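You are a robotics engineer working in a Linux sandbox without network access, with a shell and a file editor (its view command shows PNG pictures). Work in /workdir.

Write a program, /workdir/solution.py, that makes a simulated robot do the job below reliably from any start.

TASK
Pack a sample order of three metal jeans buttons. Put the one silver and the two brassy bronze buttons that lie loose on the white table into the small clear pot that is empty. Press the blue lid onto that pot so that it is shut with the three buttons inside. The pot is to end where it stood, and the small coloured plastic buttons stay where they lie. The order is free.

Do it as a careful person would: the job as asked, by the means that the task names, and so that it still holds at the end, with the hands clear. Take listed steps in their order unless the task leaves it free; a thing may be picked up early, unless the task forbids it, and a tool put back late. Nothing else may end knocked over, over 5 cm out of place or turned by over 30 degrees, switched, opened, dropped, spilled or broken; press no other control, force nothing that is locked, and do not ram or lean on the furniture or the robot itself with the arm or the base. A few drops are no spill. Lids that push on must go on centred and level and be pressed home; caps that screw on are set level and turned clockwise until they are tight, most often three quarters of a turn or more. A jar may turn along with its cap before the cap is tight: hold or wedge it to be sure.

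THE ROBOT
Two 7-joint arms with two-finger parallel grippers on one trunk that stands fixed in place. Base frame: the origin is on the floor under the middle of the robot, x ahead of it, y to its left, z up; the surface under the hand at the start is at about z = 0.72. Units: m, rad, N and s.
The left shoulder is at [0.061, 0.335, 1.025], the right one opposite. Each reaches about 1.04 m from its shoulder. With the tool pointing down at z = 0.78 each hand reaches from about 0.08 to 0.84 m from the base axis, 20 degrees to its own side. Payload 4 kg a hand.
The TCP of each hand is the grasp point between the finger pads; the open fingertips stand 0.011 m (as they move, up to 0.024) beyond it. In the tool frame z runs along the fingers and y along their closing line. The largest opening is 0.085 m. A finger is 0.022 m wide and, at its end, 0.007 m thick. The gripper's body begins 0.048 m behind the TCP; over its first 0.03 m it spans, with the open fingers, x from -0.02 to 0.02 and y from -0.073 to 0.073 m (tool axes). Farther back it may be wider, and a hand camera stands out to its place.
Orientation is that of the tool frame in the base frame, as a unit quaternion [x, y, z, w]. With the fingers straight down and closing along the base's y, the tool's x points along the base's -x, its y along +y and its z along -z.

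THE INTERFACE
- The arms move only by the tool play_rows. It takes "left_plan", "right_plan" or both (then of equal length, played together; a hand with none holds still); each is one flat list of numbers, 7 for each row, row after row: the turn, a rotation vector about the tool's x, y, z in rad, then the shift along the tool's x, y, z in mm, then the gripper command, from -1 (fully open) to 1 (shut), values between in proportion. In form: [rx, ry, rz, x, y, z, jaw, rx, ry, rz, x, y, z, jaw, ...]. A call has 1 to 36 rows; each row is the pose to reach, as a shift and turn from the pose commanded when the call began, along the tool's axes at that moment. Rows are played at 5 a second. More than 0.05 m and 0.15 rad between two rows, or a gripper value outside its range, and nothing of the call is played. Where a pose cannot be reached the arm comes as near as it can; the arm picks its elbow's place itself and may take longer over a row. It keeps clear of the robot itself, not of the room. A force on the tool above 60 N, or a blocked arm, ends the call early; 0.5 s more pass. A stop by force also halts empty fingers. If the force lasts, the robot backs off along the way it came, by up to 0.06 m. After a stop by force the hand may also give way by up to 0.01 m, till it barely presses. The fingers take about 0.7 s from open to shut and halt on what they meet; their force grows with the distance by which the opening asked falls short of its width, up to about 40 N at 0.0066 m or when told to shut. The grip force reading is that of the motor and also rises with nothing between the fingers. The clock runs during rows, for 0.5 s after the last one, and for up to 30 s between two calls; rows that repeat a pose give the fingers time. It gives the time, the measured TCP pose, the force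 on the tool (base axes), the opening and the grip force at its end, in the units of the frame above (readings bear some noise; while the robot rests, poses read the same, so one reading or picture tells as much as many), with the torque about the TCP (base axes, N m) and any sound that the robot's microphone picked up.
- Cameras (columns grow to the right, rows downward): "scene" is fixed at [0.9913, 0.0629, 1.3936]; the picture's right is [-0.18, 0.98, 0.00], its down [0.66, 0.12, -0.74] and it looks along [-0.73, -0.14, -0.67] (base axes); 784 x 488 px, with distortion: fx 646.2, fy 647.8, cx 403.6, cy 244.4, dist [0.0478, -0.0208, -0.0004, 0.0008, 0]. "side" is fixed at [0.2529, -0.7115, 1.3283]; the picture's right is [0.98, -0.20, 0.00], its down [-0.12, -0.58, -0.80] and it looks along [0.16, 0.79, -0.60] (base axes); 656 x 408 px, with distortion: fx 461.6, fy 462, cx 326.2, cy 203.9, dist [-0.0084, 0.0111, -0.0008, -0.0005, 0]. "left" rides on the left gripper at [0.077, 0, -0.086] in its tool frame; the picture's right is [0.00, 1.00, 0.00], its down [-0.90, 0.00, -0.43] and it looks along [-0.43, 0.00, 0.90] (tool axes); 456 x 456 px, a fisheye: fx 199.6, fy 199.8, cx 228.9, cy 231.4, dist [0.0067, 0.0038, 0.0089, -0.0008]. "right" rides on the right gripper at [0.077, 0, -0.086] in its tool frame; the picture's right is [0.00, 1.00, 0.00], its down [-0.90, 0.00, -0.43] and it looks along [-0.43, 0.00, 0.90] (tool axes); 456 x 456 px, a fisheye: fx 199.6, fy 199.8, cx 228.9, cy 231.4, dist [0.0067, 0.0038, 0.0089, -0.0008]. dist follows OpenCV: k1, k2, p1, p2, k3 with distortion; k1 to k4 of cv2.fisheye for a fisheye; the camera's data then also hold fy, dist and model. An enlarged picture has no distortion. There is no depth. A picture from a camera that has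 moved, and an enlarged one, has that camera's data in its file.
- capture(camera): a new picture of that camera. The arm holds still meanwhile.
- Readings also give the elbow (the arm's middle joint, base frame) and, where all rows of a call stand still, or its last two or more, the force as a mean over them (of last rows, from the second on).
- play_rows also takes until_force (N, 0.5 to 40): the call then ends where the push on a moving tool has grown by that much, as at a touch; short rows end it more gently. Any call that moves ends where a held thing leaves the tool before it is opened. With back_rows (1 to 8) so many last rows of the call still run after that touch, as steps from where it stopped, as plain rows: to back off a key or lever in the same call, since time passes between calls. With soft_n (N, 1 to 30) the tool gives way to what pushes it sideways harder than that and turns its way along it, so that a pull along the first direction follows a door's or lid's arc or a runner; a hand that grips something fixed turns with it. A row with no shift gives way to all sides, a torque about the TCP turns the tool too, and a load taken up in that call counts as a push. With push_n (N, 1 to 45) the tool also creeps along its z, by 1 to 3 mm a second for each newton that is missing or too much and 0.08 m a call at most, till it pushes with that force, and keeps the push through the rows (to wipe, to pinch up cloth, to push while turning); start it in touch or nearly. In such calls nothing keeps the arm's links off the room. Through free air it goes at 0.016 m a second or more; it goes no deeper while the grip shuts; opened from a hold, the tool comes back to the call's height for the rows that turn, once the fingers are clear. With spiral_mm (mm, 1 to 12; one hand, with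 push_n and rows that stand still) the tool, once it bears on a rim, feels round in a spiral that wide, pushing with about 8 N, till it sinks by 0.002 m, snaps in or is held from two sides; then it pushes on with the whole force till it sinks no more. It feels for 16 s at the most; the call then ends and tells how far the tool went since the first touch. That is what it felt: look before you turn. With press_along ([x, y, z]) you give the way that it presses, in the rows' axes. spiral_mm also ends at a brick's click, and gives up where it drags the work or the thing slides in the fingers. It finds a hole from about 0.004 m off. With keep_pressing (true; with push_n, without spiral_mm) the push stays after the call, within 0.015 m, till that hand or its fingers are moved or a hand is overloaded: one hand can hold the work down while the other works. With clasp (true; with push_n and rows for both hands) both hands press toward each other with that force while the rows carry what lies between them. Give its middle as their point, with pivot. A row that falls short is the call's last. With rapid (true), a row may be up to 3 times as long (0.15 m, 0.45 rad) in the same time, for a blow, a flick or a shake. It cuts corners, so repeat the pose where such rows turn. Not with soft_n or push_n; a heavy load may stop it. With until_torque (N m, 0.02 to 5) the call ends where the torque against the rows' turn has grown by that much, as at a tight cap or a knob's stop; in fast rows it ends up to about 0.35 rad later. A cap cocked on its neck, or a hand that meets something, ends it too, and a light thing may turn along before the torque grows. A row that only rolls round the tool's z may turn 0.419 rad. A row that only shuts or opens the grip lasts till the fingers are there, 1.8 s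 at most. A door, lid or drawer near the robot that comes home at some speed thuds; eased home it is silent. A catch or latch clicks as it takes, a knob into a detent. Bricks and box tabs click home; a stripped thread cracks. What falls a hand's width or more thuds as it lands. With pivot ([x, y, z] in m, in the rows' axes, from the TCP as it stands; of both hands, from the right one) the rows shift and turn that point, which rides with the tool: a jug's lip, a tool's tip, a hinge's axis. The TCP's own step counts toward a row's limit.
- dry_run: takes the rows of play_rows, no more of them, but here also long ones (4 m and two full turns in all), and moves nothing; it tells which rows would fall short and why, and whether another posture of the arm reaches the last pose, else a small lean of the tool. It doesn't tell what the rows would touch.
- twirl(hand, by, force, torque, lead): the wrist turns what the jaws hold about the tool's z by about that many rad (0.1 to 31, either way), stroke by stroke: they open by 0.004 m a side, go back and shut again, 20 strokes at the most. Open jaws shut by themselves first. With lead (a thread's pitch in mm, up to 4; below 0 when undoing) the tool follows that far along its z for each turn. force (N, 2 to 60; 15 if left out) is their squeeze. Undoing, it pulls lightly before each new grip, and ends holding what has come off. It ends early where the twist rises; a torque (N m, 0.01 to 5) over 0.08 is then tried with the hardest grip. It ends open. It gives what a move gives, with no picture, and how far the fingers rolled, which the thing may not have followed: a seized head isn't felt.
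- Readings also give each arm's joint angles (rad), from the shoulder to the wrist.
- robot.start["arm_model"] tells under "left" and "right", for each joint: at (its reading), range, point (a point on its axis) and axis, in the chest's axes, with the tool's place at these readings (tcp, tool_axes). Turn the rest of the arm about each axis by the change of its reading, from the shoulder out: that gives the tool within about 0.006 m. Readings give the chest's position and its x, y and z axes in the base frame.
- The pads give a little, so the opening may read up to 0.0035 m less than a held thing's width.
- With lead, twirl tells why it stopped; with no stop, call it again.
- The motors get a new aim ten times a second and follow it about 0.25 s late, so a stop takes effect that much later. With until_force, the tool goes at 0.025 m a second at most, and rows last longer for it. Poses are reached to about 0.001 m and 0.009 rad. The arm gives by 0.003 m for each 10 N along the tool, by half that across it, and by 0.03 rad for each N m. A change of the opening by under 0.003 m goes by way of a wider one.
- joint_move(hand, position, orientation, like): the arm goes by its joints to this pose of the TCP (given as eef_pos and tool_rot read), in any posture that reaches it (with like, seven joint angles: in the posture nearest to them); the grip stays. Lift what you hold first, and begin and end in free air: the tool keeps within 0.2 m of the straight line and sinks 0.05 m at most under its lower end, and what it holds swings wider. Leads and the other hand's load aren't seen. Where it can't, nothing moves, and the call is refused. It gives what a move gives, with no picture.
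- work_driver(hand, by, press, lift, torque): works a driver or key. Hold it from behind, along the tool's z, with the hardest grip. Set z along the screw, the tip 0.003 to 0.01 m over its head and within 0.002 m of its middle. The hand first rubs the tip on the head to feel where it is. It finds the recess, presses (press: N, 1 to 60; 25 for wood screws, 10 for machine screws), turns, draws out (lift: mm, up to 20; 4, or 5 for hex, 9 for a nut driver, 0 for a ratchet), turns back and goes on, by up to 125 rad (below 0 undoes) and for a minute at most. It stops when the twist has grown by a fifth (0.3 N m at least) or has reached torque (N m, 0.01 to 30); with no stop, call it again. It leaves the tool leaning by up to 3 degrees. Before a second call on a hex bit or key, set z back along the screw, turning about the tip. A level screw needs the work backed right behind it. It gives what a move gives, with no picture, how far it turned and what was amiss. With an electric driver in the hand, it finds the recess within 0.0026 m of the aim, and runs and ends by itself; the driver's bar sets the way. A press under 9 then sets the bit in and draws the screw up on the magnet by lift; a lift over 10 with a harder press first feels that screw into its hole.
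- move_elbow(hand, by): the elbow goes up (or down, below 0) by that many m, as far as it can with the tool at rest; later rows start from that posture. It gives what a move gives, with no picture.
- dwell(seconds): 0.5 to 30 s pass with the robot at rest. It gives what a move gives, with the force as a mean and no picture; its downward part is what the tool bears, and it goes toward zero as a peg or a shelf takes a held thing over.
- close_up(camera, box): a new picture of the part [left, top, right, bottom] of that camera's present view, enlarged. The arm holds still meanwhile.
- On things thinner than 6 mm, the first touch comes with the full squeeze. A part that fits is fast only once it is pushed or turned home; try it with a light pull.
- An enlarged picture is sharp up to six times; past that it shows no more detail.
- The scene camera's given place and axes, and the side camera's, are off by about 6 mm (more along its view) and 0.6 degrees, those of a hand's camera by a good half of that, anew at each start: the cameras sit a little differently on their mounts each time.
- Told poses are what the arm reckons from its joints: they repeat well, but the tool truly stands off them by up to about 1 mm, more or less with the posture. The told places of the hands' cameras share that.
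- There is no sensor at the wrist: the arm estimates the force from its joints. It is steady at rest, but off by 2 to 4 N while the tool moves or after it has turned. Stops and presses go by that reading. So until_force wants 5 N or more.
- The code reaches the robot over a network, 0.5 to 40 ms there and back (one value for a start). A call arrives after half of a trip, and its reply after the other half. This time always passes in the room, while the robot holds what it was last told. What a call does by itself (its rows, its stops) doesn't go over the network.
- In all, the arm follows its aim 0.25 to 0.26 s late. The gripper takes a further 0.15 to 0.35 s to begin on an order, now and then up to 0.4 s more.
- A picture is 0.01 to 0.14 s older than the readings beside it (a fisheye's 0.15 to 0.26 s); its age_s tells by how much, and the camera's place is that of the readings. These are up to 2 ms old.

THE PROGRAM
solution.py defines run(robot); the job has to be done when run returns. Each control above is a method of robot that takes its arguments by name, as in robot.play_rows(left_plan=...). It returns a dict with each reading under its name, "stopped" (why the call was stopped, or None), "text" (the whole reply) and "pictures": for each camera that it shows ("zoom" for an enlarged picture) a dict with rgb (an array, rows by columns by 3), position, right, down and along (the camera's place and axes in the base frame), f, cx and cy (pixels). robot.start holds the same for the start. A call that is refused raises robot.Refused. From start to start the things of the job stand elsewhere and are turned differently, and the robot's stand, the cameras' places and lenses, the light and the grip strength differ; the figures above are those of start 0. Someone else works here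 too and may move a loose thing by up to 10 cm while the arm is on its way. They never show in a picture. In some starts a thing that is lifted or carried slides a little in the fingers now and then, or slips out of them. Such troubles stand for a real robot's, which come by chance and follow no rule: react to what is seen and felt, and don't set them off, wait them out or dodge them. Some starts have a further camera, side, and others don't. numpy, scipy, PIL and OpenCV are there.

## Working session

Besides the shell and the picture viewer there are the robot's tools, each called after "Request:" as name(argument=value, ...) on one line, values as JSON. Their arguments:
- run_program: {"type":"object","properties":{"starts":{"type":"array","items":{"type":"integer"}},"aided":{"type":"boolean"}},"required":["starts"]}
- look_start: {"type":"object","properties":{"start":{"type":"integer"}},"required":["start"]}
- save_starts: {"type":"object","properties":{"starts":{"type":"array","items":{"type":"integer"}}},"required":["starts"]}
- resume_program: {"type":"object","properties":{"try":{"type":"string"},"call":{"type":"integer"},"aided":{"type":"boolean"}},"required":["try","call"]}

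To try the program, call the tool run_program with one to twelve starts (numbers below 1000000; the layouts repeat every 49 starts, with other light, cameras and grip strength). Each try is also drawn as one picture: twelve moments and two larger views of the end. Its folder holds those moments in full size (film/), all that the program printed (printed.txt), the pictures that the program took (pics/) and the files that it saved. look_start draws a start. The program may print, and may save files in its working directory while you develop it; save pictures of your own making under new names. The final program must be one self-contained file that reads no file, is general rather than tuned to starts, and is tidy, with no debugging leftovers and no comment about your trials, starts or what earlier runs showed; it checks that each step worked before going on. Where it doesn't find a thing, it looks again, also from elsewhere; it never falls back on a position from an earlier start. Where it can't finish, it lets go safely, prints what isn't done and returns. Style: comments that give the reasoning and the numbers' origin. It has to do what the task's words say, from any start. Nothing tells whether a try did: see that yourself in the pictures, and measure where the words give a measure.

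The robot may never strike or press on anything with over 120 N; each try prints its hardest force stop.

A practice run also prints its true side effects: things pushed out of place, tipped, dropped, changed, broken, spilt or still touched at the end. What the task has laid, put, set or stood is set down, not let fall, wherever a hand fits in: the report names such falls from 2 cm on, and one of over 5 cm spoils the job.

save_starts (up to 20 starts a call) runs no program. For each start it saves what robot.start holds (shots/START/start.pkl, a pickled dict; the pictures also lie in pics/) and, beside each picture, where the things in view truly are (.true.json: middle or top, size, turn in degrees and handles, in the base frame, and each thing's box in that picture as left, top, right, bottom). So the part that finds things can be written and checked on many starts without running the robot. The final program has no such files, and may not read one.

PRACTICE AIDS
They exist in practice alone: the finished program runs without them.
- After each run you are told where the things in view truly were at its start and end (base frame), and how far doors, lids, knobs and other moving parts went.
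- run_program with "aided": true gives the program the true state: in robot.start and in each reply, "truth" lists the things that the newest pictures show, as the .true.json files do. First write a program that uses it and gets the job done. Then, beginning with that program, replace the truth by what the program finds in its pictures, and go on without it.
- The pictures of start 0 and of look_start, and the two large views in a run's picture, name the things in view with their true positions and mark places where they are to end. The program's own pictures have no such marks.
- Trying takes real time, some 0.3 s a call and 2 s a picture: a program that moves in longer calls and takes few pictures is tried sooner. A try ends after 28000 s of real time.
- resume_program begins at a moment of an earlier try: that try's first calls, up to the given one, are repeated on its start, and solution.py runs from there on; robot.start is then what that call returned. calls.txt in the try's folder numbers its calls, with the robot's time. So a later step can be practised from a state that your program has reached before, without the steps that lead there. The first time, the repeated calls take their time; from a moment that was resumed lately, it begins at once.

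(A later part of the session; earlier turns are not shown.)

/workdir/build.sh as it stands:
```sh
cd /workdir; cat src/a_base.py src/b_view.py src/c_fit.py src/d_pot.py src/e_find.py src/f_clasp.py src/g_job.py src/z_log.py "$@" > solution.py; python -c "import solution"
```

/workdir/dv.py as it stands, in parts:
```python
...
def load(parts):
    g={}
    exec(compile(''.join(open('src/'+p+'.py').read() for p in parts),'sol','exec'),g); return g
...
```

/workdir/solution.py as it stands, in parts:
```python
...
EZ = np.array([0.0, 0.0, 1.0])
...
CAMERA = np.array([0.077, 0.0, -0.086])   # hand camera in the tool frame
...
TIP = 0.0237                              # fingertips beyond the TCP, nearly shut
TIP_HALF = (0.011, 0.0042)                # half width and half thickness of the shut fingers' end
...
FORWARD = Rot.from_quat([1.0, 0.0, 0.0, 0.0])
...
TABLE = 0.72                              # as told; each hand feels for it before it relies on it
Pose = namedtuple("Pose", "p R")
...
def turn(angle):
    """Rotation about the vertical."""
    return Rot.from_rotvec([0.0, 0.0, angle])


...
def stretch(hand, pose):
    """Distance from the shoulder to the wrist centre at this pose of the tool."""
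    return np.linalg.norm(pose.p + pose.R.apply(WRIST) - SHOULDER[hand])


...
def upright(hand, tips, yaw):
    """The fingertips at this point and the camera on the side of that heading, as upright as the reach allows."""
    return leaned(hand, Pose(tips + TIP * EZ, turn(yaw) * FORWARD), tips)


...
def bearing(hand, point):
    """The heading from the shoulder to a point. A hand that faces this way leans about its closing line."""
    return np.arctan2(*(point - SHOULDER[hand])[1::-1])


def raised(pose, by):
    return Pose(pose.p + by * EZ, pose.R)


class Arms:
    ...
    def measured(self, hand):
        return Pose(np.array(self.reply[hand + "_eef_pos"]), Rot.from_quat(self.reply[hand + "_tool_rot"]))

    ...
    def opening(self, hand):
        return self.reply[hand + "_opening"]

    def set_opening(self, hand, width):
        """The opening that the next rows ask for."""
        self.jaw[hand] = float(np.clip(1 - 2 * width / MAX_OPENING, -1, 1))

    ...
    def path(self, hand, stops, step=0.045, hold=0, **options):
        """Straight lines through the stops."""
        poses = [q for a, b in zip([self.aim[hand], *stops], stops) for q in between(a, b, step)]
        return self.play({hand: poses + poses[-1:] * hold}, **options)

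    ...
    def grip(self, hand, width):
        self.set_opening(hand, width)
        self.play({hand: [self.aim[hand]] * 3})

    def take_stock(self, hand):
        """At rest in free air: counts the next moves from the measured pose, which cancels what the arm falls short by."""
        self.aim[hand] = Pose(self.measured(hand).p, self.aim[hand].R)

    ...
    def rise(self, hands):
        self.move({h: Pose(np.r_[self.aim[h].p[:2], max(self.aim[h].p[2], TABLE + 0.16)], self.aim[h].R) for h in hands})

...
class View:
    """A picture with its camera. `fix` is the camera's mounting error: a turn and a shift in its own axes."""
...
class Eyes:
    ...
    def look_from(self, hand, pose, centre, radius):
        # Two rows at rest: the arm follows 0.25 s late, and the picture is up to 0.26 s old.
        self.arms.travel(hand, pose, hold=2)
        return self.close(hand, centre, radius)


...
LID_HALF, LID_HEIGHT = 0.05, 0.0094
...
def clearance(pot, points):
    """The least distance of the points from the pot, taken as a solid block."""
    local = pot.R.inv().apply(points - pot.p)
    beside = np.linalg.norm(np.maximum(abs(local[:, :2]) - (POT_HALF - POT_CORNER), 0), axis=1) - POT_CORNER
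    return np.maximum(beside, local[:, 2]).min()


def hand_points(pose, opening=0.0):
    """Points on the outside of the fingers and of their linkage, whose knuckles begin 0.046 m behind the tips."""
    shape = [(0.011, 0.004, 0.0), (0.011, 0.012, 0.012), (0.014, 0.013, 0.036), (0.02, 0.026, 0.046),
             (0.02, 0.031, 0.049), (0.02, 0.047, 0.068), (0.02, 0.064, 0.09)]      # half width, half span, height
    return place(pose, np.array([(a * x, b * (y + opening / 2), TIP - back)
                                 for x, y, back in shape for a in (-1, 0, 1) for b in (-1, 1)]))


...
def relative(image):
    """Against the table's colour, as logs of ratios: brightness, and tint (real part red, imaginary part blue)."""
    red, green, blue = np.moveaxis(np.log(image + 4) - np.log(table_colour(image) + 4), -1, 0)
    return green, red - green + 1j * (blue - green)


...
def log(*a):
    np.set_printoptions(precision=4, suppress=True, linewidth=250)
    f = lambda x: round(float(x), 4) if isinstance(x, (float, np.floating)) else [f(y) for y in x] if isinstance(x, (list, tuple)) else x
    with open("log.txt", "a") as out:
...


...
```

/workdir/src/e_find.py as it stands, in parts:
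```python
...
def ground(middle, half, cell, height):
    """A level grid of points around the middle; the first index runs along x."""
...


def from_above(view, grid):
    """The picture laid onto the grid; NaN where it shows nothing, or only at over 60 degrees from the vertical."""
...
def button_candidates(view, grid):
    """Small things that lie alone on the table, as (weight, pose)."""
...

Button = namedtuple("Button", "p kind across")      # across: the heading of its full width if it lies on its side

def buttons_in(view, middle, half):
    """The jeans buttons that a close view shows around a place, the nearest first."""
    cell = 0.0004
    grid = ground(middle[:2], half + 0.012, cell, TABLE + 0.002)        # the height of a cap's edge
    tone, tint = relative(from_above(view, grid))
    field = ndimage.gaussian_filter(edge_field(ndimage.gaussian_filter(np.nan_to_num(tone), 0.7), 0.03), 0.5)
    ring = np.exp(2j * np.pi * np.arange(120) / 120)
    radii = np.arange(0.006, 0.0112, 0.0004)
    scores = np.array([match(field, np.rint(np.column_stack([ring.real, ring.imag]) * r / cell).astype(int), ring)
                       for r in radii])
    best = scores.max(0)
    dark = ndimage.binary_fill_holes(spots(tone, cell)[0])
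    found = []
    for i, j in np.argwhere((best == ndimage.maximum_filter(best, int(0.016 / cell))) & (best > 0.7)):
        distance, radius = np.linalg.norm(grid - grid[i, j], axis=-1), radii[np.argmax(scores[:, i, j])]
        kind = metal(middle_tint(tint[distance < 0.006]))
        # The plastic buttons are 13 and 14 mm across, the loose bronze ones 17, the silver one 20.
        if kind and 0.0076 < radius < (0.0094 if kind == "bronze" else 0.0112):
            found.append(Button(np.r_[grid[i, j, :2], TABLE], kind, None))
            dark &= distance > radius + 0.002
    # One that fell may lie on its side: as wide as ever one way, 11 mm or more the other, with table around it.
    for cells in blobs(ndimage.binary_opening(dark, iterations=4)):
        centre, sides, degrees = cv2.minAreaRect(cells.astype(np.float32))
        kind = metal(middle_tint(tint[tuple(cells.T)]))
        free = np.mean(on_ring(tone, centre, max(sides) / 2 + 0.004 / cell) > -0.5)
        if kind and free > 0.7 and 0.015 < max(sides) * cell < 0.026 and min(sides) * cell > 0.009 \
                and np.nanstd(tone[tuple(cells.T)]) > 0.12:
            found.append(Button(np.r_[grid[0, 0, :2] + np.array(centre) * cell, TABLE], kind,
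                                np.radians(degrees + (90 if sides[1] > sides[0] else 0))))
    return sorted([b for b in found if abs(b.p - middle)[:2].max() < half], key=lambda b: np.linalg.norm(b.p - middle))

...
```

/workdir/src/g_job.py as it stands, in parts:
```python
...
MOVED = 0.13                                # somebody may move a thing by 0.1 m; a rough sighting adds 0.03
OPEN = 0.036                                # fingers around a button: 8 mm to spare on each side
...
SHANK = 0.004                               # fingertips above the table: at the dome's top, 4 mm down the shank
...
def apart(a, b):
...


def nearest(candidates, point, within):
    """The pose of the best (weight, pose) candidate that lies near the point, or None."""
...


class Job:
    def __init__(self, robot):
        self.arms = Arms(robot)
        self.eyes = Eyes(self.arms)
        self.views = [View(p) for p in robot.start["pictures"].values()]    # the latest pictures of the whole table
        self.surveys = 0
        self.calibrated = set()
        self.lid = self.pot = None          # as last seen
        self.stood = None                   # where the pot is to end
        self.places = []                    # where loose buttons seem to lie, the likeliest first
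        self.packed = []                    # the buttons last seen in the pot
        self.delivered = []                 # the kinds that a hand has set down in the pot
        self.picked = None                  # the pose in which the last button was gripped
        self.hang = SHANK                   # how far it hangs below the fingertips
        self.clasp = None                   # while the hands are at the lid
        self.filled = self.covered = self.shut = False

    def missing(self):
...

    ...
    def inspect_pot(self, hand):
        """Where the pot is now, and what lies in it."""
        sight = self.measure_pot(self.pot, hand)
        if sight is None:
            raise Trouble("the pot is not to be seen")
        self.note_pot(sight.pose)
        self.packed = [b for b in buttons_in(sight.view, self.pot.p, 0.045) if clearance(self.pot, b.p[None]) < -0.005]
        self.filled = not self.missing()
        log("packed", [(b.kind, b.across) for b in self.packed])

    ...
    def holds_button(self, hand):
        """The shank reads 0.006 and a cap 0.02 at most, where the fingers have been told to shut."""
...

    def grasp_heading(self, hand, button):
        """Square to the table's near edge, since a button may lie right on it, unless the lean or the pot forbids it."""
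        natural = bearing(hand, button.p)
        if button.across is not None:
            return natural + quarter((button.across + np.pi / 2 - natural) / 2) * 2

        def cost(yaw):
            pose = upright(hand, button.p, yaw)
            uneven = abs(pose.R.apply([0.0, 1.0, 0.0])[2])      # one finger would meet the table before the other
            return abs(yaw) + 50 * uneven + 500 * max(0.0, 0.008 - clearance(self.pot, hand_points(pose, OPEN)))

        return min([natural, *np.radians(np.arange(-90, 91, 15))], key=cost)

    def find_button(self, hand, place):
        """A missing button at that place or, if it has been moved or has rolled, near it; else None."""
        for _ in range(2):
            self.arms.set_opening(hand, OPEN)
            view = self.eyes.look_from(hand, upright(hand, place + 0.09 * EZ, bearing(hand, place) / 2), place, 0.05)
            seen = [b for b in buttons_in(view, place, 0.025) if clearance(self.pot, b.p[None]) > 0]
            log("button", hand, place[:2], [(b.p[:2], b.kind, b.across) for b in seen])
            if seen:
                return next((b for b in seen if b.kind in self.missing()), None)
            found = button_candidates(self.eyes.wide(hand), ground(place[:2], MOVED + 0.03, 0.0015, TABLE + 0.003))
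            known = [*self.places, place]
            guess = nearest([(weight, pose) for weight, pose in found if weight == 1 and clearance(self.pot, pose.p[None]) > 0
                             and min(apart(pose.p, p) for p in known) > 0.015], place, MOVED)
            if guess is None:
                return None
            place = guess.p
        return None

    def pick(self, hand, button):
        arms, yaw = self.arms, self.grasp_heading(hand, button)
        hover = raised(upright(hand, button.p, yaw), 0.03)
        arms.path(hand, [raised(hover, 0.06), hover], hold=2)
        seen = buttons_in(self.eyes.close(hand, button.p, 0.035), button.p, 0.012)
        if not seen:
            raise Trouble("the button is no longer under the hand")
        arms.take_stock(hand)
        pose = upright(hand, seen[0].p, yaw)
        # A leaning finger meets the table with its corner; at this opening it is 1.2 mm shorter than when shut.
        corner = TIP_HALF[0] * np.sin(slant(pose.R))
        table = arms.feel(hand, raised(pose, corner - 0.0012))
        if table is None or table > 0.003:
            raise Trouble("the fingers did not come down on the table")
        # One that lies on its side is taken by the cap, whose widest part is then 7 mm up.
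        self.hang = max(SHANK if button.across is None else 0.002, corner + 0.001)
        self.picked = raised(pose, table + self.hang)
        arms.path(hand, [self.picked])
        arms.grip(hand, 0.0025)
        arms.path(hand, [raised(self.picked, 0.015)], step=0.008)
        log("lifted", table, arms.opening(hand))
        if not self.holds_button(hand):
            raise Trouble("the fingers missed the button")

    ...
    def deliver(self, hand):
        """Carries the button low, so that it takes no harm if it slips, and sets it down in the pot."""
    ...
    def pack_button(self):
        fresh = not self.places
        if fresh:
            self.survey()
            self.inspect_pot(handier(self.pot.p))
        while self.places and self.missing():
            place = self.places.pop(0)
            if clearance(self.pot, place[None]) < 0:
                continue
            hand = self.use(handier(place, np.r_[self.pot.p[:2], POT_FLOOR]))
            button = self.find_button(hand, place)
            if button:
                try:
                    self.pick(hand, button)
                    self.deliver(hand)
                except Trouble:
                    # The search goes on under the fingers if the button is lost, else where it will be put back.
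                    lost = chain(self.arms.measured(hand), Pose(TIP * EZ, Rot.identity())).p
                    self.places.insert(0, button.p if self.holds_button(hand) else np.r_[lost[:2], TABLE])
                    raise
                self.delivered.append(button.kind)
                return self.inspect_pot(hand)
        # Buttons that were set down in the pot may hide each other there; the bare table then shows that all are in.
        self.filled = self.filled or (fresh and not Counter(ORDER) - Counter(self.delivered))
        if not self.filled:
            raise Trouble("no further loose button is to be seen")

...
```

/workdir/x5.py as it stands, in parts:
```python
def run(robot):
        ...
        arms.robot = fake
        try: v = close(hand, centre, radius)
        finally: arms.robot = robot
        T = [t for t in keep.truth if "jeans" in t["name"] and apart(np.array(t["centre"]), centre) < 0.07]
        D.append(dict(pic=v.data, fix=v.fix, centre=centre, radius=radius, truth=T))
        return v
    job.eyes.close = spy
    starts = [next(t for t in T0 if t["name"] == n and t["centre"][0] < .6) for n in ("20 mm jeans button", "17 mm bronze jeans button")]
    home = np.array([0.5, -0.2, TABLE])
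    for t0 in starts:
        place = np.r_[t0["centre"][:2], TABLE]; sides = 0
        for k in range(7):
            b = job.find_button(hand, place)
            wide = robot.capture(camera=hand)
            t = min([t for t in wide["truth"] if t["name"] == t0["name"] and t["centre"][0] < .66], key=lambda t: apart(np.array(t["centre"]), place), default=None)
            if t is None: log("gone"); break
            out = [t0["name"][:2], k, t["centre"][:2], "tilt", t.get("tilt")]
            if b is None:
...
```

View /workdir/runs/032_start115/film.png

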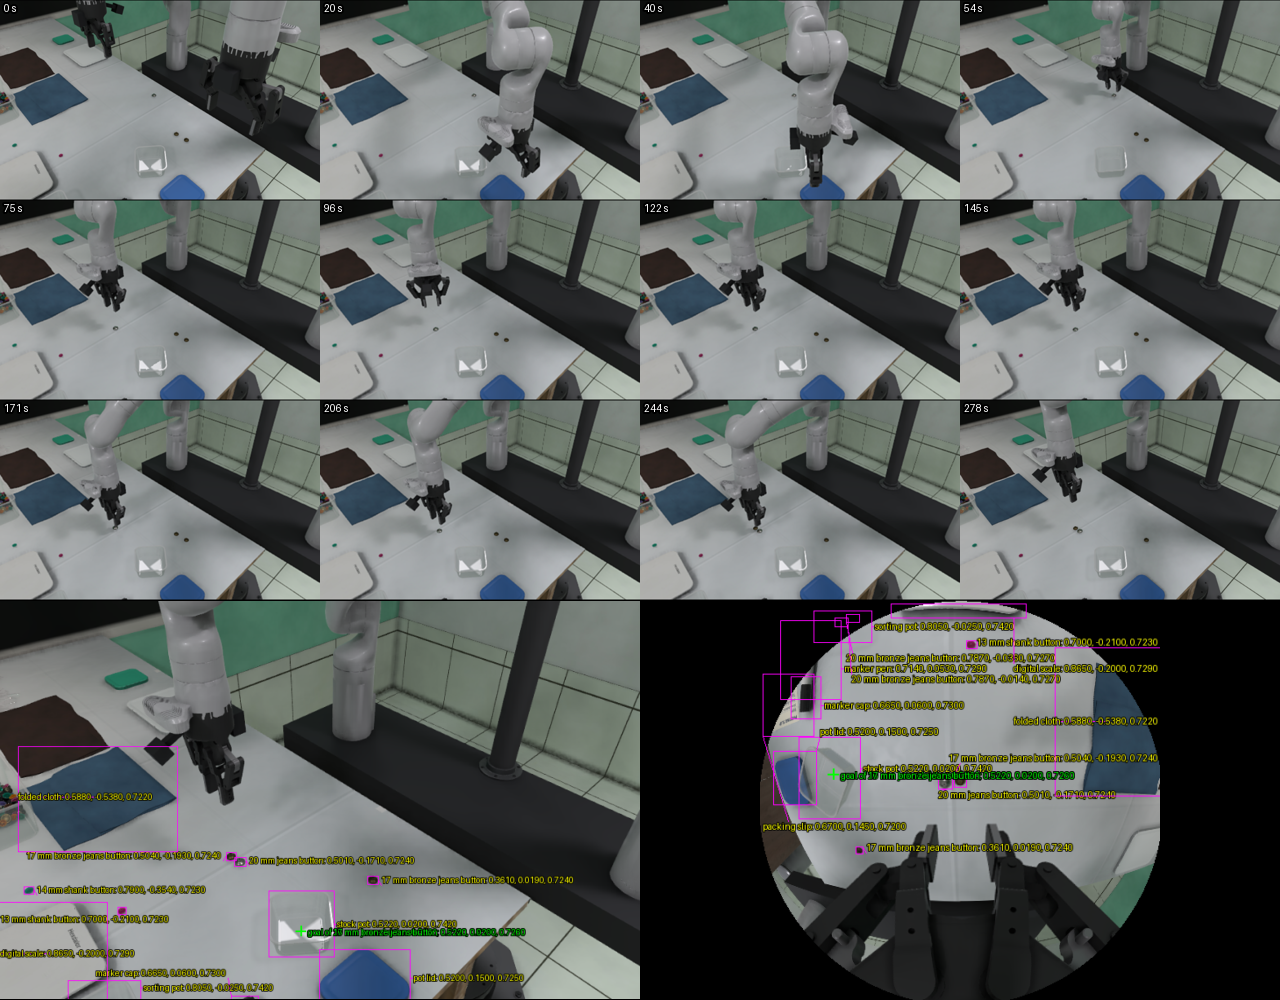

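```bash
cd /workdir; python - <<'E'
p='src/e_find.py'; s=open(p).read()
s=s.replace('''Button = namedtuple("Button", "p kind across")      # across: the heading of its full width if it lies on its side''','''Button = namedtuple("Button", "p kind tipped")      # tipped: it lies on its side''')
s=s.replace("TABLE], kind, None))","TABLE], kind, False))")
s=s.replace('''centre, sides, degrees = cv2.minAreaRect(cells.astype(np.float32))''','''centre, sides, _ = cv2.minAreaRect(cells.astype(np.float32))''')
s=s.replace('''TABLE], kind,
                                np.radians(degrees + (90 if sides[1] > sides[0] else 0))))''','''TABLE], kind, True))''')
open(p,'w').write(s)
p='src/g_job.py'; s=open(p).read()
old=s[s.index("    def grasp_heading("):s.index("        hover = raised(upright(hand, button.p, yaw), 0.03)")]
new='''    def grasp_heading(self, hand, button):
        """Square to the table's near edge, since a button may lie right on it, unless the lean or a neighbour forbids it."""
        def cost(yaw):
            pose = upright(hand, button.p, yaw)
            uneven = abs(pose.R.apply([0.0, 1.0, 0.0])[2])      # one finger would meet the table before the other
            fingers = hand_points(pose, OPEN)
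            gaps = [clearance(self.pot, fingers)]
            if self.lid:                    # taken as a low pot that is 3 mm wider all round
                gaps.append(clearance(raised(self.lid, LID_HEIGHT), fingers) - 0.003)
            for other in self.neighbours:   # from a finger's end, 22 by 7 mm, to a cap of 20 mm
                x, y, _ = abs(turn(-yaw).apply(other.p - button.p))
                gaps.append(np.hypot(max(0.0, x - TIP_HALF[0]), max(0.0, abs(y - OPEN / 2 - 0.0035) - 0.0035)) - 0.01)
            return abs(yaw) + 50 * uneven + 500 * sum(max(0.0, 0.008 - gap) for gap in gaps)

        return min([bearing(hand, button.p), *np.radians(np.arange(-90, 91, 15))], key=cost)

    def find_button(self, hand, place):
        """A missing button at that place or, if it has been moved or has rolled, near it; else None."""
        for _ in range(2):
            self.arms.set_opening(hand, OPEN)
            view = self.eyes.look_from(hand, upright(hand, place + 0.09 * EZ, bearing(hand, place) / 2), place, 0.06)
            seen = [b for b in buttons_in(view, place, 0.045) if clearance(self.pot, b.p[None]) > 0]
            log("button", hand, place[:2], [(b.p[:2], b.kind, b.tipped) for b in seen])
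            button = next((b for b in seen if b.kind in self.missing()), None)
            if button:
                self.neighbours = [b for b in seen if b is not button]
                return button
            found = button_candidates(self.eyes.wide(hand), ground(place[:2], MOVED + 0.03, 0.0015, TABLE + 0.003))
            known = [*self.places, place, *(b.p for b in seen)]
            guess = nearest([(weight, pose) for weight, pose in found if weight == 1 and clearance(self.pot, pose.p[None]) > 0
                             and min(apart(pose.p, p) for p in known) > 0.015], place, MOVED)
            if guess is None:
                return None
            place = guess.p
        return None

    def pick(self, hand, button):
        arms, yaw = self.arms, self.grasp_heading(hand, button)
'''
s=s.replace(old,new)
s=s.replace("SHANK if button.across is None else 0.002","0.002 if seen[0].tipped else SHANK")
s=s.replace("[(b.kind, b.across) for b in self.packed]","[(b.kind, b.tipped) for b in self.packed]")
s=s.replace('''        self.packed = []                    # the buttons''','''        self.neighbours = []                # the buttons that lie near the one to be picked
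        self.packed = []                    # the buttons''')
s=s.replace('''                    # The search goes on under the fingers if the button is lost, else where it will be put back.
''','''                    # Its next turn comes after the others, which may have been in the way: under the fingers
                    # if the button is lost, else where it will be put back.
''')
s=s.replace("self.places.insert(0, button.p if self.holds_button(hand) else np.r_[lost[:2], TABLE])",
 "self.places.insert(len(self.missing()) - 1, button.p if self.holds_button(hand) else np.r_[lost[:2], TABLE])")
open(p,'w').write(s)

s=open('x5.py').read()
s=s[:s.index("    for t0 in starts:")]+'''    def tip_over(b):
        yaw = 1.0; a = np.radians(40)
        R = turn(yaw) * Rot.from_rotvec([0, a, 0]) * FORWARD
        x = R.apply([1., 0, 0]); x = x if x[2] < 0 else -x
        c = b.p + .0066 * EZ
        pose = Pose(c - x * .0085 - R.apply(EZ) * (TIP - .002), R)
        arms.path(hand, [raised(upright(hand, b.p, yaw), .08), raised(pose, .03)], hold=2); arms.take_stock(hand)
        arms.path(hand, [pose], step=.008, hold=1)
        arms.grip(hand, .0025)
        arms.path(hand, [raised(pose, .03)], step=.01)
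        w = arms.opening(hand)
        R = turn(yaw) * Rot.from_rotvec([0, -1.25, 0]) * FORWARD
        goal = Pose(home + .03 * EZ - R.apply(TIP * EZ), R)
        arms.path(hand, [raised(upright(hand, home, yaw), .05), raised(goal, 0.02), goal])
        arms.grip(hand, OPEN)
        arms.path(hand, [raised(goal, .06), raised(upright(hand, home, yaw), .1)])
        return w
    for t0 in starts:
        place = np.r_[t0["centre"][:2], TABLE]; sides = 0; there = False
        for k in range(9):
            b = job.find_button(hand, place)
            wide = robot.capture(camera=hand)
            t = min([t for t in wide["truth"] if t["name"] == t0["name"] and t["centre"][0] < .66], key=lambda t: apart(np.array(t["centre"]), place), default=None)
            if t is None: log("gone"); break
            out = [">", t0["name"][:2], k, t["centre"][:2], "tilt", t.get("tilt")]
            side = t.get("tilt", 0) > 20
            if b is None or b.kind != ("silver" if t0["name"][:2] == "20" else "bronze"):
                log(*out, "NOT FOUND", b)
                b = Button(np.r_[t["centre"][:2], TABLE], "x", side)
            try:
                if there and not side and k < 8:
                    log(*out, b.p[:2], b.kind, b.tipped, "tip", tip_over(b)); place = home
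                    continue
                job.pick(hand, b); sides += side
                log(*out, b.p[:2], b.kind, b.tipped, "w", arms.opening(hand))
                if k >= 7 or sides >= 3:
                    job.deliver(hand); job.inspect_pot(hand); break
                goal = upright(hand, home + (job.hang + .002) * EZ, rng.uniform(-1, 1))
                arms.path(hand, [raised(arms.aim[hand], .03), raised(goal, .04), goal], step=.03)
                log(">    still", arms.opening(hand))
                arms.grip(hand, OPEN); place = home; there = True
                arms.rise([hand])
            except Trouble as e:
                log(*out, b.p[:2], b.tipped, str(e)[:60]); place = np.r_[(arms.measured(hand).p + arms.measured(hand).R.apply(TIP * EZ))[:2], TABLE]
                with suppress(Trouble):
                    arms.grip(hand, OPEN); arms.rise([hand])
        home = home + [-.03, -.07, 0]
    pickle.dump(D, open("side.pkl", "wb"))
'''
s=s.replace("home = np.array([0.5, -0.2, TABLE])","home = np.array([0.5, -0.22, TABLE])")
open('x6.py','w').write(s)
E
sh build.sh x6.py; python - <<'E'
from solution import *
for home in ([.5,-.22,.72],[.47,-.29,.72]):
  for a in (.7,-1.25):
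    R = turn(1.0) * Rot.from_rotvec([0, a, 0]) * FORWARD
    print(stretch('right',Pose(np.array(home)-R.apply(TIP*EZ),R)), (np.array(home)+R.apply(CAMERA-TIP*EZ)).round(3))
E
```

```text
0.6310506419007652 [ 0.57  -0.111  0.754]
0.36691290822847167 [ 0.457 -0.287  0.828]
0.5738383269032146 [ 0.54  -0.181  0.754]
0.3815199430524389 [ 0.427 -0.357  0.828]
```

```bash
cd /workdir; sed -i 's/a = np.radians(40)/a = np.radians(35)/; s/\[0, -1.25, 0\]/[0, -1.33, 0]/; s/home + .03 \* EZ - R.apply/home + .032 * EZ - R.apply/' x6.py; sh build.sh x6.py
```

```text
(no output)
```

Request:
run_program(starts=[51,66,115,100], aided=true)

```text
start 51: the program ran to its end; ended at 220 s after 186 calls; force stops 0; side effects: none; picture: runs/033_start51/film.png
truly, at the start (base frame, m): 20 mm jeans button middle [0.429, -0.225, 0.724], turned -130.0 degrees; stock pot middle [0.487, -0.011, 0.742], turned -14.0 degrees; 17 mm bronze jeans button middle [0.211, -0.161, 0.724], turned 43.0 degrees; 17 mm bronze jeans button middle [0.299, 0.024, 0.724], turned -151.0 degrees; pot lid middle [0.52, 0.15, 0.725], turned 90.0 degrees; packing slip middle [0.67, 0.145, 0.72], its own corners [[0.707, 0.093, 0.72], [0.707, 0.197, 0.72], [0.633, 0.197, 0.72], [0.633, 0.093, 0.72]], 100% lying open; marker cap middle [0.665, 0.06, 0.73], turned 80.0 degrees; marker pen middle [0.714, 0.053, 0.729], turned 80.0 degrees; 13 mm shank button middle [0.7, -0.21, 0.723], turned 140.0 degrees; ink pad middle [0.8, 0.145, 0.728], turned 90.0 degrees; 20 mm bronze jeans button middle [0.787, -0.014, 0.727], turned -98.0 degrees; sorting pot middle [0.805, -0.025, 0.742], turned 84.0 degrees; 20 mm bronze jeans button middle [0.787, -0.036, 0.727], turned -150.0 degrees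; 20 mm bronze jeans button middle [0.805, -0.025, 0.727], turned 104.0 degrees; folded cloth middle [0.588, -0.538, 0.722], its own corners [[0.712, -0.656, 0.721], [0.712, -0.413, 0.721], [0.646, -0.412, 0.722], [0.637, -0.664, 0.721]], 61% lying open
truly, at the end (base frame, m): 20 mm jeans button middle [0.499, -0.231, 0.725], turned 116.0 degrees; stock pot middle [0.487, -0.011, 0.742], turned -14.0 degrees; 17 mm bronze jeans button middle [0.256, -0.189, 0.725], turned 27.0 degrees; 17 mm bronze jeans button middle [0.299, 0.024, 0.724], turned -151.0 degrees; pot lid middle [0.52, 0.15, 0.725], turned 90.0 degrees

start 66: the program ran to its end; ended at 368 s after 212 calls; force stops 0; side effects: none; picture: runs/033_start66/film.png
truly, at the start (base frame, m): 20 mm jeans button middle [0.275, -0.245, 0.724], turned -43.0 degrees; stock pot middle [0.522, 0.02, 0.742], turned 52.0 degrees; 17 mm bronze jeans button middle [0.366, -0.024, 0.724], turned 54.0 degrees; 17 mm bronze jeans button middle [0.361, 0.019, 0.724], turned 5.0 degrees; pot lid middle [0.52, 0.15, 0.725], turned 90.0 degrees; packing slip middle [0.67, 0.145, 0.72], its own corners [[0.707, 0.093, 0.72], [0.707, 0.197, 0.72], [0.633, 0.197, 0.72], [0.633, 0.093, 0.72]], 100% lying open; marker cap middle [0.665, 0.06, 0.73], turned 80.0 degrees; 13 mm shank button middle [0.7, -0.21, 0.723], turned 140.0 degrees; marker pen middle [0.714, 0.053, 0.729], turned 80.0 degrees; ink pad middle [0.8, 0.145, 0.728], turned 90.0 degrees
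truly, at the end (base frame, m): 20 mm jeans button middle [0.536, 0.038, 0.727], turned -69.0 degrees; stock pot middle [0.522, 0.02, 0.742], turned 52.0 degrees; 17 mm bronze jeans button middle [0.51, 0.004, 0.727], turned -164.0 degrees; 17 mm bronze jeans button middle [0.361, 0.019, 0.724], turned 5.0 degrees; pot lid middle [0.52, 0.15, 0.725], turned 90.0 degrees; marker cap middle [0.665, 0.06, 0.73], turned 80.0 degrees; packing slip middle [0.67, 0.145, 0.72], its own corners [[0.707, 0.093, 0.72], [0.707, 0.197, 0.72], [0.633, 0.197, 0.72], [0.633, 0.093, 0.72]], 100% lying open; marker pen middle [0.714, 0.053, 0.729], turned 80.0 degrees; 20 mm bronze jeans button middle [0.787, -0.036, 0.727], turned -150.0 degrees; 13 mm shank button middle [0.7, -0.21, 0.723], turned 140.0 degrees; sorting pot middle [0.805, -0.025, 0.742], turned 84.0 degrees; ink pad middle [0.8, 0.145, 0.728], turned 90.0 degrees; digital scale middle [0.865, -0.2, 0.729], turned 86.0 degrees
truly, parts that move: digital scale tare button slides from 0 (shut) to 2 (open) mm: -0 at the start, -0 to -0 on the way, -0 at the end

start 115: the program ran to its end; ended at 251 s after 178 calls; force stops 0; side effects: none; picture: runs/033_start115/film.png
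truly, at the start (base frame, m): 20 mm jeans button middle [0.275, -0.245, 0.724], turned -43.0 degrees; stock pot middle [0.522, 0.02, 0.742], turned 52.0 degrees; 17 mm bronze jeans button middle [0.366, -0.024, 0.724], turned 54.0 degrees; 17 mm bronze jeans button middle [0.361, 0.019, 0.724], turned 5.0 degrees; pot lid middle [0.52, 0.15, 0.725], turned 90.0 degrees; 13 mm shank button middle [0.7, -0.21, 0.723], turned 140.0 degrees; packing slip middle [0.67, 0.145, 0.72], its own corners [[0.707, 0.093, 0.72], [0.707, 0.197, 0.72], [0.633, 0.197, 0.72], [0.633, 0.093, 0.72]], 100% lying open; marker cap middle [0.665, 0.06, 0.73], turned 80.0 degrees; folded cloth middle [0.588, -0.538, 0.722], its own corners [[0.712, -0.656, 0.721], [0.712, -0.413, 0.721], [0.646, -0.412, 0.722], [0.637, -0.664, 0.721]], 61% lying open; 14 mm shank button middle [0.79, -0.354, 0.723], turned 172.0 degrees; marker pen middle [0.714, 0.053, 0.729], turned 80.0 degrees
truly, at the end (base frame, m): 20 mm jeans button middle [0.536, 0.044, 0.728], turned 26.0 degrees; stock pot middle [0.522, 0.02, 0.742], turned 52.0 degrees; 17 mm bronze jeans button middle [0.508, 0.003, 0.728], turned -150.0 degrees; 17 mm bronze jeans button middle [0.361, 0.019, 0.724], turned 5.0 degrees; pot lid middle [0.52, 0.15, 0.725], turned 90.0 degrees; marker cap middle [0.665, 0.06, 0.73], turned 80.0 degrees; packing slip middle [0.67, 0.145, 0.72], its own corners [[0.707, 0.093, 0.72], [0.707, 0.197, 0.72], [0.633, 0.197, 0.72], [0.633, 0.093, 0.72]], 100% lying open; marker pen middle [0.714, 0.053, 0.729], turned 80.0 degrees; 20 mm bronze jeans button middle [0.787, -0.036, 0.727], turned -150.0 degrees; 13 mm shank button middle [0.7, -0.21, 0.723], turned 140.0 degrees; sorting pot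 middle [0.805, -0.025, 0.742], turned 84.0 degrees; ink pad middle [0.8, 0.145, 0.728], turned 90.0 degrees

start 100: the program ran to its end; ended at 316 s after 210 calls; force stops 0; side effects: none; picture: runs/033_start100/film.png
truly, at the start (base frame, m): 20 mm jeans button middle [0.429, -0.225, 0.724], turned -130.0 degrees; stock pot middle [0.487, -0.011, 0.742], turned -14.0 degrees; 17 mm bronze jeans button middle [0.211, -0.161, 0.724], turned 43.0 degrees; 17 mm bronze jeans button middle [0.299, 0.024, 0.724], turned -151.0 degrees; pot lid middle [0.52, 0.15, 0.725], turned 90.0 degrees; packing slip middle [0.67, 0.145, 0.72], its own corners [[0.707, 0.093, 0.72], [0.707, 0.197, 0.72], [0.633, 0.197, 0.72], [0.633, 0.093, 0.72]], 100% lying open; marker cap middle [0.665, 0.06, 0.73], turned 80.0 degrees; marker pen middle [0.714, 0.053, 0.729], turned 80.0 degrees; 13 mm shank button middle [0.7, -0.21, 0.723], turned 140.0 degrees; ink pad middle [0.8, 0.145, 0.728], turned 90.0 degrees; 20 mm bronze jeans button middle [0.787, -0.014, 0.727], turned -98.0 degrees; folded cloth middle [0.588, -0.538, 0.722], its own corners [[0.712, -0.656, 0.721], [0.712, -0.413, 0.721], [0.646, -0.412, 0.722], [0.637, -0.664, 0.721]], 61% lying open
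truly, at the end (base frame, m): 20 mm jeans button middle [0.489, 0.012, 0.728], turned 136.0 degrees; stock pot middle [0.487, -0.011, 0.742], turned -14.0 degrees; 17 mm bronze jeans button middle [0.483, -0.029, 0.727], turned 3.0 degrees; 17 mm bronze jeans button middle [0.299, 0.024, 0.724], turned -151.0 degrees; pot lid middle [0.52, 0.15, 0.725], turned 90.0 degrees; marker cap middle [0.665, 0.06, 0.73], turned 80.0 degrees; packing slip middle [0.67, 0.145, 0.72], its own corners [[0.707, 0.093, 0.72], [0.707, 0.197, 0.72], [0.633, 0.197, 0.72], [0.633, 0.093, 0.72]], 100% lying open; marker pen middle [0.714, 0.053, 0.729], turned 80.0 degrees; 13 mm shank button middle [0.7, -0.21, 0.723], turned 140.0 degrees; 20 mm bronze jeans button middle [0.787, -0.014, 0.727], turned -98.0 degrees; 20 mm bronze jeans button middle [0.787, -0.036, 0.727], turned -150.0 degrees; sorting pot middle [0.805, -0.025, 0.742], turned 84.0 degrees; 20 mm bronze jeans button middle [0.805, -0.025, 0.727], turned 104.0 degrees; 20 mm bronze jeans button middle [0.823, -0.014, 0.727], turned 12.0 degrees; ink pad middle [0.8, 0.145, 0.728], turned 90.0 degrees
```

```bash
cd /workdir; for s in 51 66 115 100; do echo "== $s"; grep '^>\|^packed\|^gone\|^down' runs/033_start$s/log.txt | cut -c1-150 | paste -sd' ' | sed 's/>  *still/ still/g; s/ > \(20\|17\) \([0-9]\) \[/\n\1 \2 [/g' | cut -c1-200; done
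```

```text
== 51
> 20 0 [0.429, -0.225] tilt 0 [ 0.43   -0.2256] silver False w 0.006  still 0.006
20 1 [0.498, -0.218] tilt 0 [ 0.4994 -0.2186] silver False tip 0.006
20 2 [0.502, -0.197] tilt 0 [ 0.503  -0.1974] silver False tip 0.0064
20 3 [0.499, -0.231] tilt 137 [ 0.4985 -0.2342] True the button is no longer under the hand
20 4 [0.499, -0.231] tilt 137 [ 0.4976 -0.2342] True the button is no longer under the hand
20 5 [0.499, -0.231] tilt 137 [ 0.4981 -0.2341] True the button is no longer under the hand
20 6 [0.499, -0.231] tilt 137 [ 0.498  -0.2341] True the button is no longer under the hand
20 7 [0.499, -0.231] tilt 137 [ 0.498  -0.2338] True the button is no longer under the hand
20 8 [0.499, -0.231] tilt 137 [ 0.4977 -0.2344] True the button is no longer under the hand
17 0 [0.211, -0.161] tilt 0 [ 0.2116 -0.1612] bronze False w 0.006
17 0 [0.211, -0.161] tilt 0 [ 0.2116 -0.1612] False stopped in row 7 (right hand): the held thing left the tool;
17 1 [0.256, -0.189] tilt 131 [ 0.257  -0.1911] True the button is no longer under the hand
17 2 [0.256, -0.189] tilt 131 [ 0.2573 -0.1908] True the button is no longer under the hand
17 3 [0.256, -0.189] tilt 131 [ 0.257 -0.191] True the button is no longer under the hand
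17 4 [0.256, -0.189] tilt 131 [ 0.2575 -0.1909] True the button is no longer under the hand
17 5 [0.256, -0.189] tilt 131 [ 0.2569 -0.1909] True the button is no longer under the hand
17 6 [0.256, -0.189] tilt 131 [ 0.2575 -0.1908] True the button is no longer under the hand
17 7 [0.256, -0.189] tilt 131 [ 0.2571 -0.1908] True the button is no longer under the hand
17 8 [0.256, -0.189] tilt 131 [ 0.2576 -0.1909] True the button is no longer under the hand
== 66
> 20 0 [0.275, -0.245] tilt 0 [ 0.2764 -0.2456] silver False w 0.0059  still 0.0059
20 1 [0.5, -0.218] tilt 0 [ 0.5006 -0.219 ] silver False tip 0.0059
20 2 [0.52, -0.201] tilt 0 [ 0.5206 -0.201 ] silver False tip 0.0059
20 3 [0.522, -0.202] tilt 0 [ 0.5222 -0.2022] silver False tip 0.0065
20 4 [0.509, -0.204] tilt 0 [ 0.509  -0.2042] silver False tip 0.0059
20 5 [0.519, -0.203] tilt 0 [ 0.5198 -0.2034] silver False tip 0.0059
20 6 [0.524, -0.204] tilt 0 [ 0.5242 -0.2042] silver False tip 0.0065
20 7 [0.521, -0.207] tilt 0 [ 0.5214 -0.207 ] silver False tip 0.0057
20 8 [0.512, -0.2] tilt 0 [ 0.5134 -0.201 ] silver False w 0.0059 down [-0.0004  0.0003  0.    ] 0.0059 packed [['silver', False]]
17 0 [0.366, -0.024] tilt 0 [ 0.367  -0.0238] bronze False w 0.0059  still 0.0059
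17 1 [0.467, -0.29] tilt 0 [ 0.4678 -0.2898] bronze False tip 0.0065
17 2 [0.468, -0.294] tilt 180 [ 0.4658 -0.2946] bronze False w 0.0167  still 0.0167
17 3 [0.471, -0.292] tilt 180 [ 0.4698 -0.2922] bronze False w 0.0165  still 0.0165
17 4 [0.471, -0.292] tilt 180 [ 0.4694 -0.2926] bronze False w 0.0167 down [ 0.     -0.0007  0.0001] 0.0159 packed [['bronze', False], ['silver', False]]
== 115
> 20 0 [0.275, -0.245] tilt 0 [ 0.2768 -0.2452] silver False w 0.0061  still 0.0061
20 1 [0.5, -0.22] tilt 0 [ 0.5014 -0.2202] False stopped in row 10 (right hand): the held thing left the tool
20 2 [0.554, -0.227] tilt 137 [ 0.5544 -0.2281] silver True w 0.0197  still 0.0197
20 3 [0.499, -0.219] tilt 137 [ 0.4974 -0.2214] silver False w 0.0197  still 0.0197
20 4 [0.503, -0.22] tilt 137 [ 0.5006 -0.2222] silver False w 0.0087 down [ 0.0001 -0.0005  0.0004] 0.0087 packed [['silver', True]]
17 0 [0.366, -0.024] tilt 0 [ 0.367  -0.0234] bronze False w 0.0061  still 0.0055
17 1 [0.468, -0.29] tilt 0 [ 0.469  -0.2906] bronze False tip 0.0055
17 2 [0.471, -0.305] tilt 133 [ 0.4698 -0.3074] bronze False w 0.0084  still 0.0084
17 3 [0.48, -0.298] tilt 133 NOT FOUND None
17 3 [0.48, -0.298] tilt 133 [ 0.48  -0.298] x True w 0.0084  still 0.0084
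17 4 [0.471, -0.282] tilt 133 NOT FOUND None
17 4 [0.471, -0.282] tilt 133 [ 0.471 -0.282] x True w 0.0168 down [ 0.0002 -0.0002 -0.0003] 0.0168 packed [['bronze', True], ['silver', True]]
== 100
> 20 0 [0.429, -0.225] tilt 0 [ 0.4308 -0.2256] silver False w 0.006
20 0 [0.429, -0.225] tilt 0 [ 0.4308 -0.2256] False stopped in row 7 (right hand): the held thing left the tool;
20 1 [0.444, -0.226] tilt 0 [ 0.4458 -0.2273] silver False w 0.006  still 0.006
20 2 [0.497, -0.22] tilt 0 [ 0.4994 -0.221 ] silver False tip 0.006
20 3 [0.511, -0.205] tilt 0 [ 0.5122 -0.2058] False stopped in row 22 (right hand): the held thing left the tool
20 4 [0.56, -0.086] tilt 0 NOT FOUND None
20 4 [0.56, -0.086] tilt 0 [ 0.56  -0.086] x False tip 0.0065
20 5 [0.485, -0.223] tilt 134 [ 0.4855 -0.2245] silver True w 0.0187  still 0.0187
20 6 [0.499, -0.222] tilt 137 [ 0.4994 -0.2246] silver True w 0.0192  still 0.0192
20 7 [0.499, -0.221] tilt 137 [ 0.4988 -0.2234] silver True w 0.0089 down [ 0.0002 -0.0001  0.    ] 0.0089 packed [['silver', True]]
17 0 [0.211, -0.161] tilt 0 [ 0.2128 -0.1608] bronze False w 0.006  still 0.006
17 1 [0.469, -0.29] tilt 0 [ 0.4702 -0.2906] bronze False tip 0.0065
17 2 [0.465, -0.294] tilt 180 [ 0.4634 -0.2954] bronze False w 0.0163  still 0.0163
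17 3 [0.472, -0.29] tilt 180 [ 0.471  -0.2914] bronze False w 0.0168  still 0.0168
17 4 [0.472, -0.29] tilt 180 [ 0.4702 -0.291 ] bronze False w 0.0163 down [0.0002 0.0005 0.    ] 0.0161 packed [['bronze', False], ['silver', True]]
```

```bash
cd /workdir
cat > t11.py <<'E'
import pickle,glob,sys,numpy as np
from PIL import Image
from solution import *
bad=[];n=0;good=[]
for f in sorted(glob.glob('runs/03[23]_start*/side.pkl')):
    last=None
    for k,d in enumerate(pickle.load(open(f,'rb'))):
        half={0.035:.012,0.05:.025,0.06:.045,0.08:.045}[d['radius']]
        T=[t for t in d['truth'] if abs(np.array(t['centre'])-d['centre'])[:2].max()<half-.003 and t['centre'][2]<.731]
        if not any(t['tilt']>20 for t in T) and k%5: continue
        v=View(d['pic'],d['fix']); B=buttons_in(v,d['centre'],half); n+=1
        ok=True
        for t in T:
            kind='bronze' if 'bronze' in t['name'] else 'silver'
            m=[b for b in B if apart(b.p,np.array(t['centre']))<.007]
            if len(m)!=1 or m[0].kind!=kind: ok=False; print(f[5:17],k,d['radius'],'MISS',t['name'],t['centre'],t['tilt'],[(b.kind,b.tipped) for b in m])
        for b in B:
            if not any(apart(b.p,np.array(t['centre']))<.007 for t in d['truth']): ok=False; print(f[5:17],k,d['radius'],'FALSE',b)
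        if not ok or any(t['tilt']>20 for t in T):
            im=np.nan_to_num(from_above(v,ground(d['centre'][:2],.04,.0004,TABLE+.002)))[::-1,::-1].astype(np.uint8)
            (good if ok else bad).append(im)
print(n,len(bad))
for name,L in (('v/a.png',bad),('v/b.png',good)):
    L=L[:32]
    if L:
        L+=[0*L[0]]*(-len(L)%8)
        Image.fromarray(np.vstack([np.hstack([x[:200,:200] for x in L[i:i+8]]) for i in range(0,len(L),8)])).save(name)
E
sed -i 's/grid = ground(middle\[:2\], half + 0.012, cell, TABLE + 0.002)        #/grid = ground(middle[:2], half + 0.018, cell, TABLE + 0.002)        #/' src/e_find.py; sh build.sh; python t11.py
```

```text
033_start115 17 0.06 MISS 17 mm bronze jeans button [0.48, -0.298, 0.725] 133 []
033_start115 18 0.035 MISS 17 mm bronze jeans button [0.48, -0.298, 0.725] 133 [('silver', True)]
033_start115 19 0.06 MISS 17 mm bronze jeans button [0.471, -0.282, 0.725] 133 [('silver', True)]
033_start115 20 0.035 MISS 17 mm bronze jeans button [0.471, -0.282, 0.725] 133 [('silver', True)]
033_start51/ 5 0.035 MISS 20 mm jeans button [0.499, -0.231, 0.725] 137 []
033_start51/ 7 0.035 MISS 20 mm jeans button [0.499, -0.231, 0.725] 137 []
033_start51/ 9 0.035 MISS 20 mm jeans button [0.499, -0.231, 0.725] 137 []
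033_start51/ 11 0.035 MISS 20 mm jeans button [0.499, -0.231, 0.725] 137 []
033_start51/ 13 0.035 MISS 20 mm jeans button [0.499, -0.231, 0.725] 137 []
033_start51/ 15 0.035 MISS 20 mm jeans button [0.499, -0.231, 0.725] 137 []
033_start51/ 19 0.035 MISS 17 mm bronze jeans button [0.256, -0.189, 0.725] 131 []
033_start51/ 21 0.035 MISS 17 mm bronze jeans button [0.256, -0.189, 0.725] 131 []
033_start51/ 23 0.035 MISS 17 mm bronze jeans button [0.256, -0.189, 0.725] 131 []
033_start51/ 25 0.035 MISS 17 mm bronze jeans button [0.256, -0.189, 0.725] 131 []
033_start51/ 27 0.035 MISS 17 mm bronze jeans button [0.256, -0.189, 0.725] 131 []
033_start51/ 29 0.035 MISS 17 mm bronze jeans button [0.256, -0.189, 0.725] 131 []
033_start51/ 31 0.035 MISS 17 mm bronze jeans button [0.256, -0.189, 0.725] 131 []
033_start51/ 33 0.035 MISS 17 mm bronze jeans button [0.256, -0.189, 0.725] 131 []
101 18
```

```bash
cd /workdir; python - <<'E'
from PIL import Image
a=Image.open('v/a.png'); b=Image.open('v/b.png')
W=Image.new('RGB',(1600,200+b.height))
for k,i in enumerate([0,1,2,3,4,5,10,11]): W.paste(a.crop((i%8*200,i//8*200,i%8*200+200,i//8*200+200)),(k*200,0))
W.paste(b,(0,200)); W.save('v/c.png')
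E
```

```text
(no output)
```

View /workdir/v/c.png

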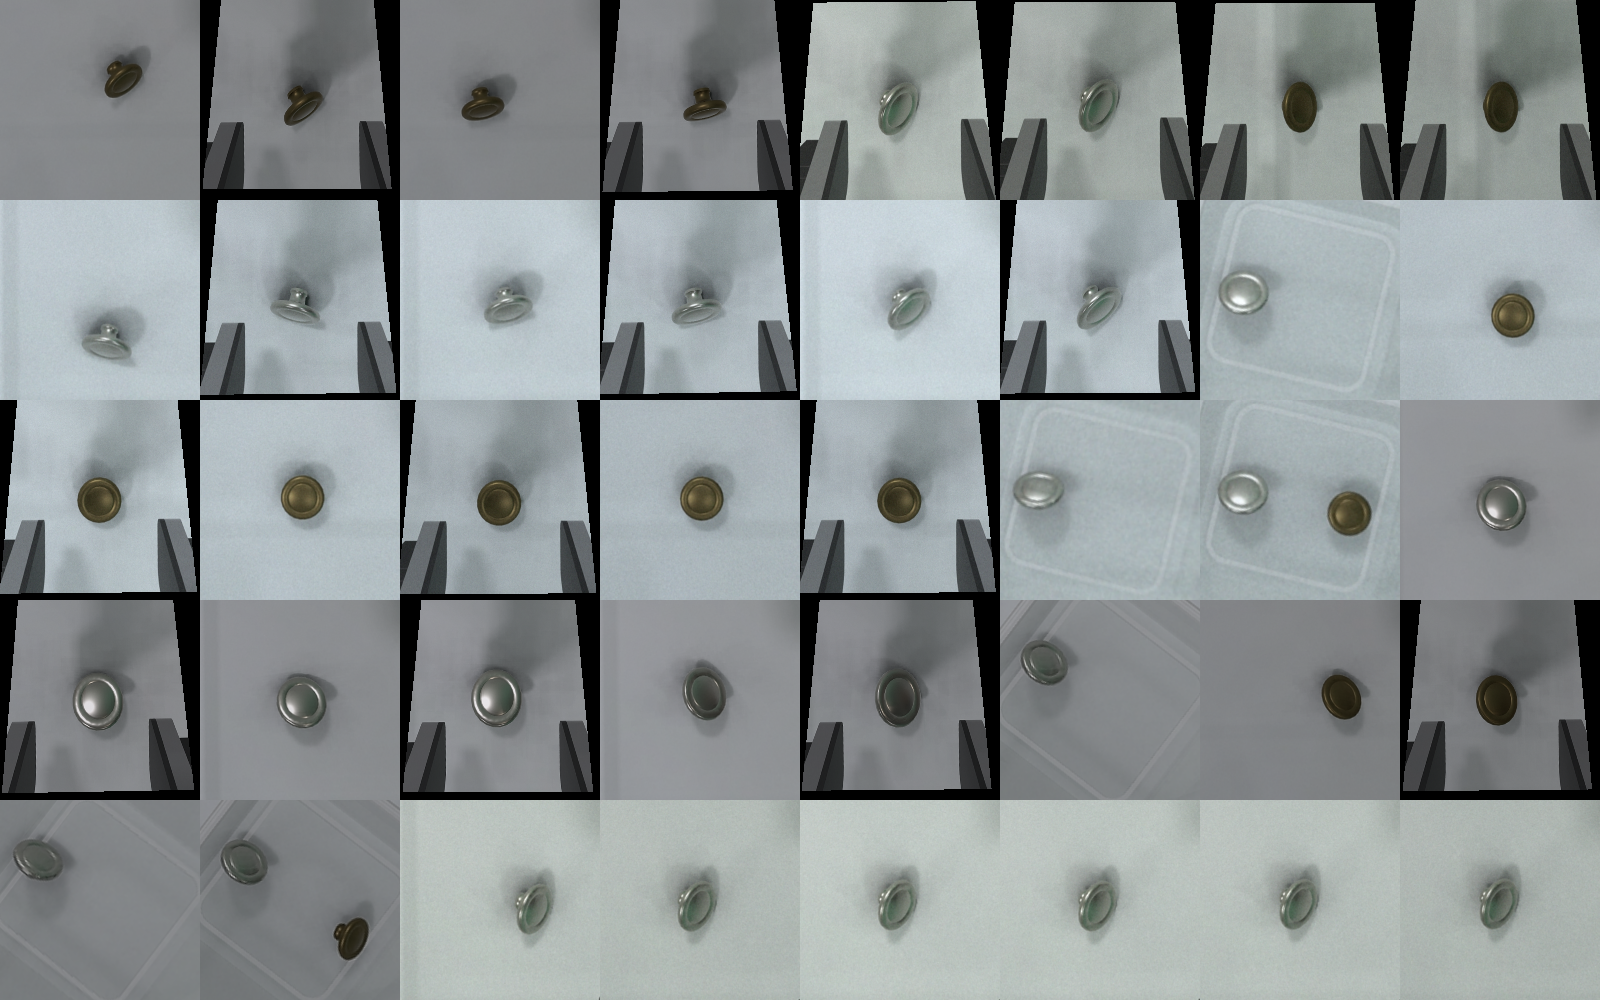

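```bash
cd /workdir; cat > t12.py <<'E'
import pickle,glob,sys,numpy as np
from PIL import Image
from solution import *
L=[]
for f,ks in (('033_start115',[4,8,11,17,18,20,22]),('033_start51',[5,19]),('033_start100',[9,11,12,13,14,15,16,17])):
    D=pickle.load(open(f'runs/{f}/side.pkl','rb'))
    for k in ks:
        if k>=len(D): continue
        d=D[k]; v=View(d['pic'],d['fix']); g=ground(d['centre'][:2],.04,.0004,TABLE+.002)[:200,:200]
        im=from_above(v,g); tone,tint=relative(im)
        s=ndimage.gaussian_gradient_magnitude(np.nan_to_num(tone),1.0)
        m=ndimage.binary_fill_holes(ndimage.binary_closing(s>0.04,iterations=4))
        o=np.zeros((200,200,3),np.uint8); o[...,0]=m*90; o[...,1]=(s>.04)*100+(s>.06)*155; o[...,2]=(s>.025)*200
        L.append(np.vstack([np.nan_to_num(im).astype(np.uint8)[::-1,::-1],o[::-1,::-1]]))
L+=[0*L[0]]*(-len(L)%8)
Image.fromarray(np.vstack([np.hstack(L[i:i+8]) for i in range(0,len(L),8)])).save('v/a.png')
E
python t12.py
```

```text
(no output)
```

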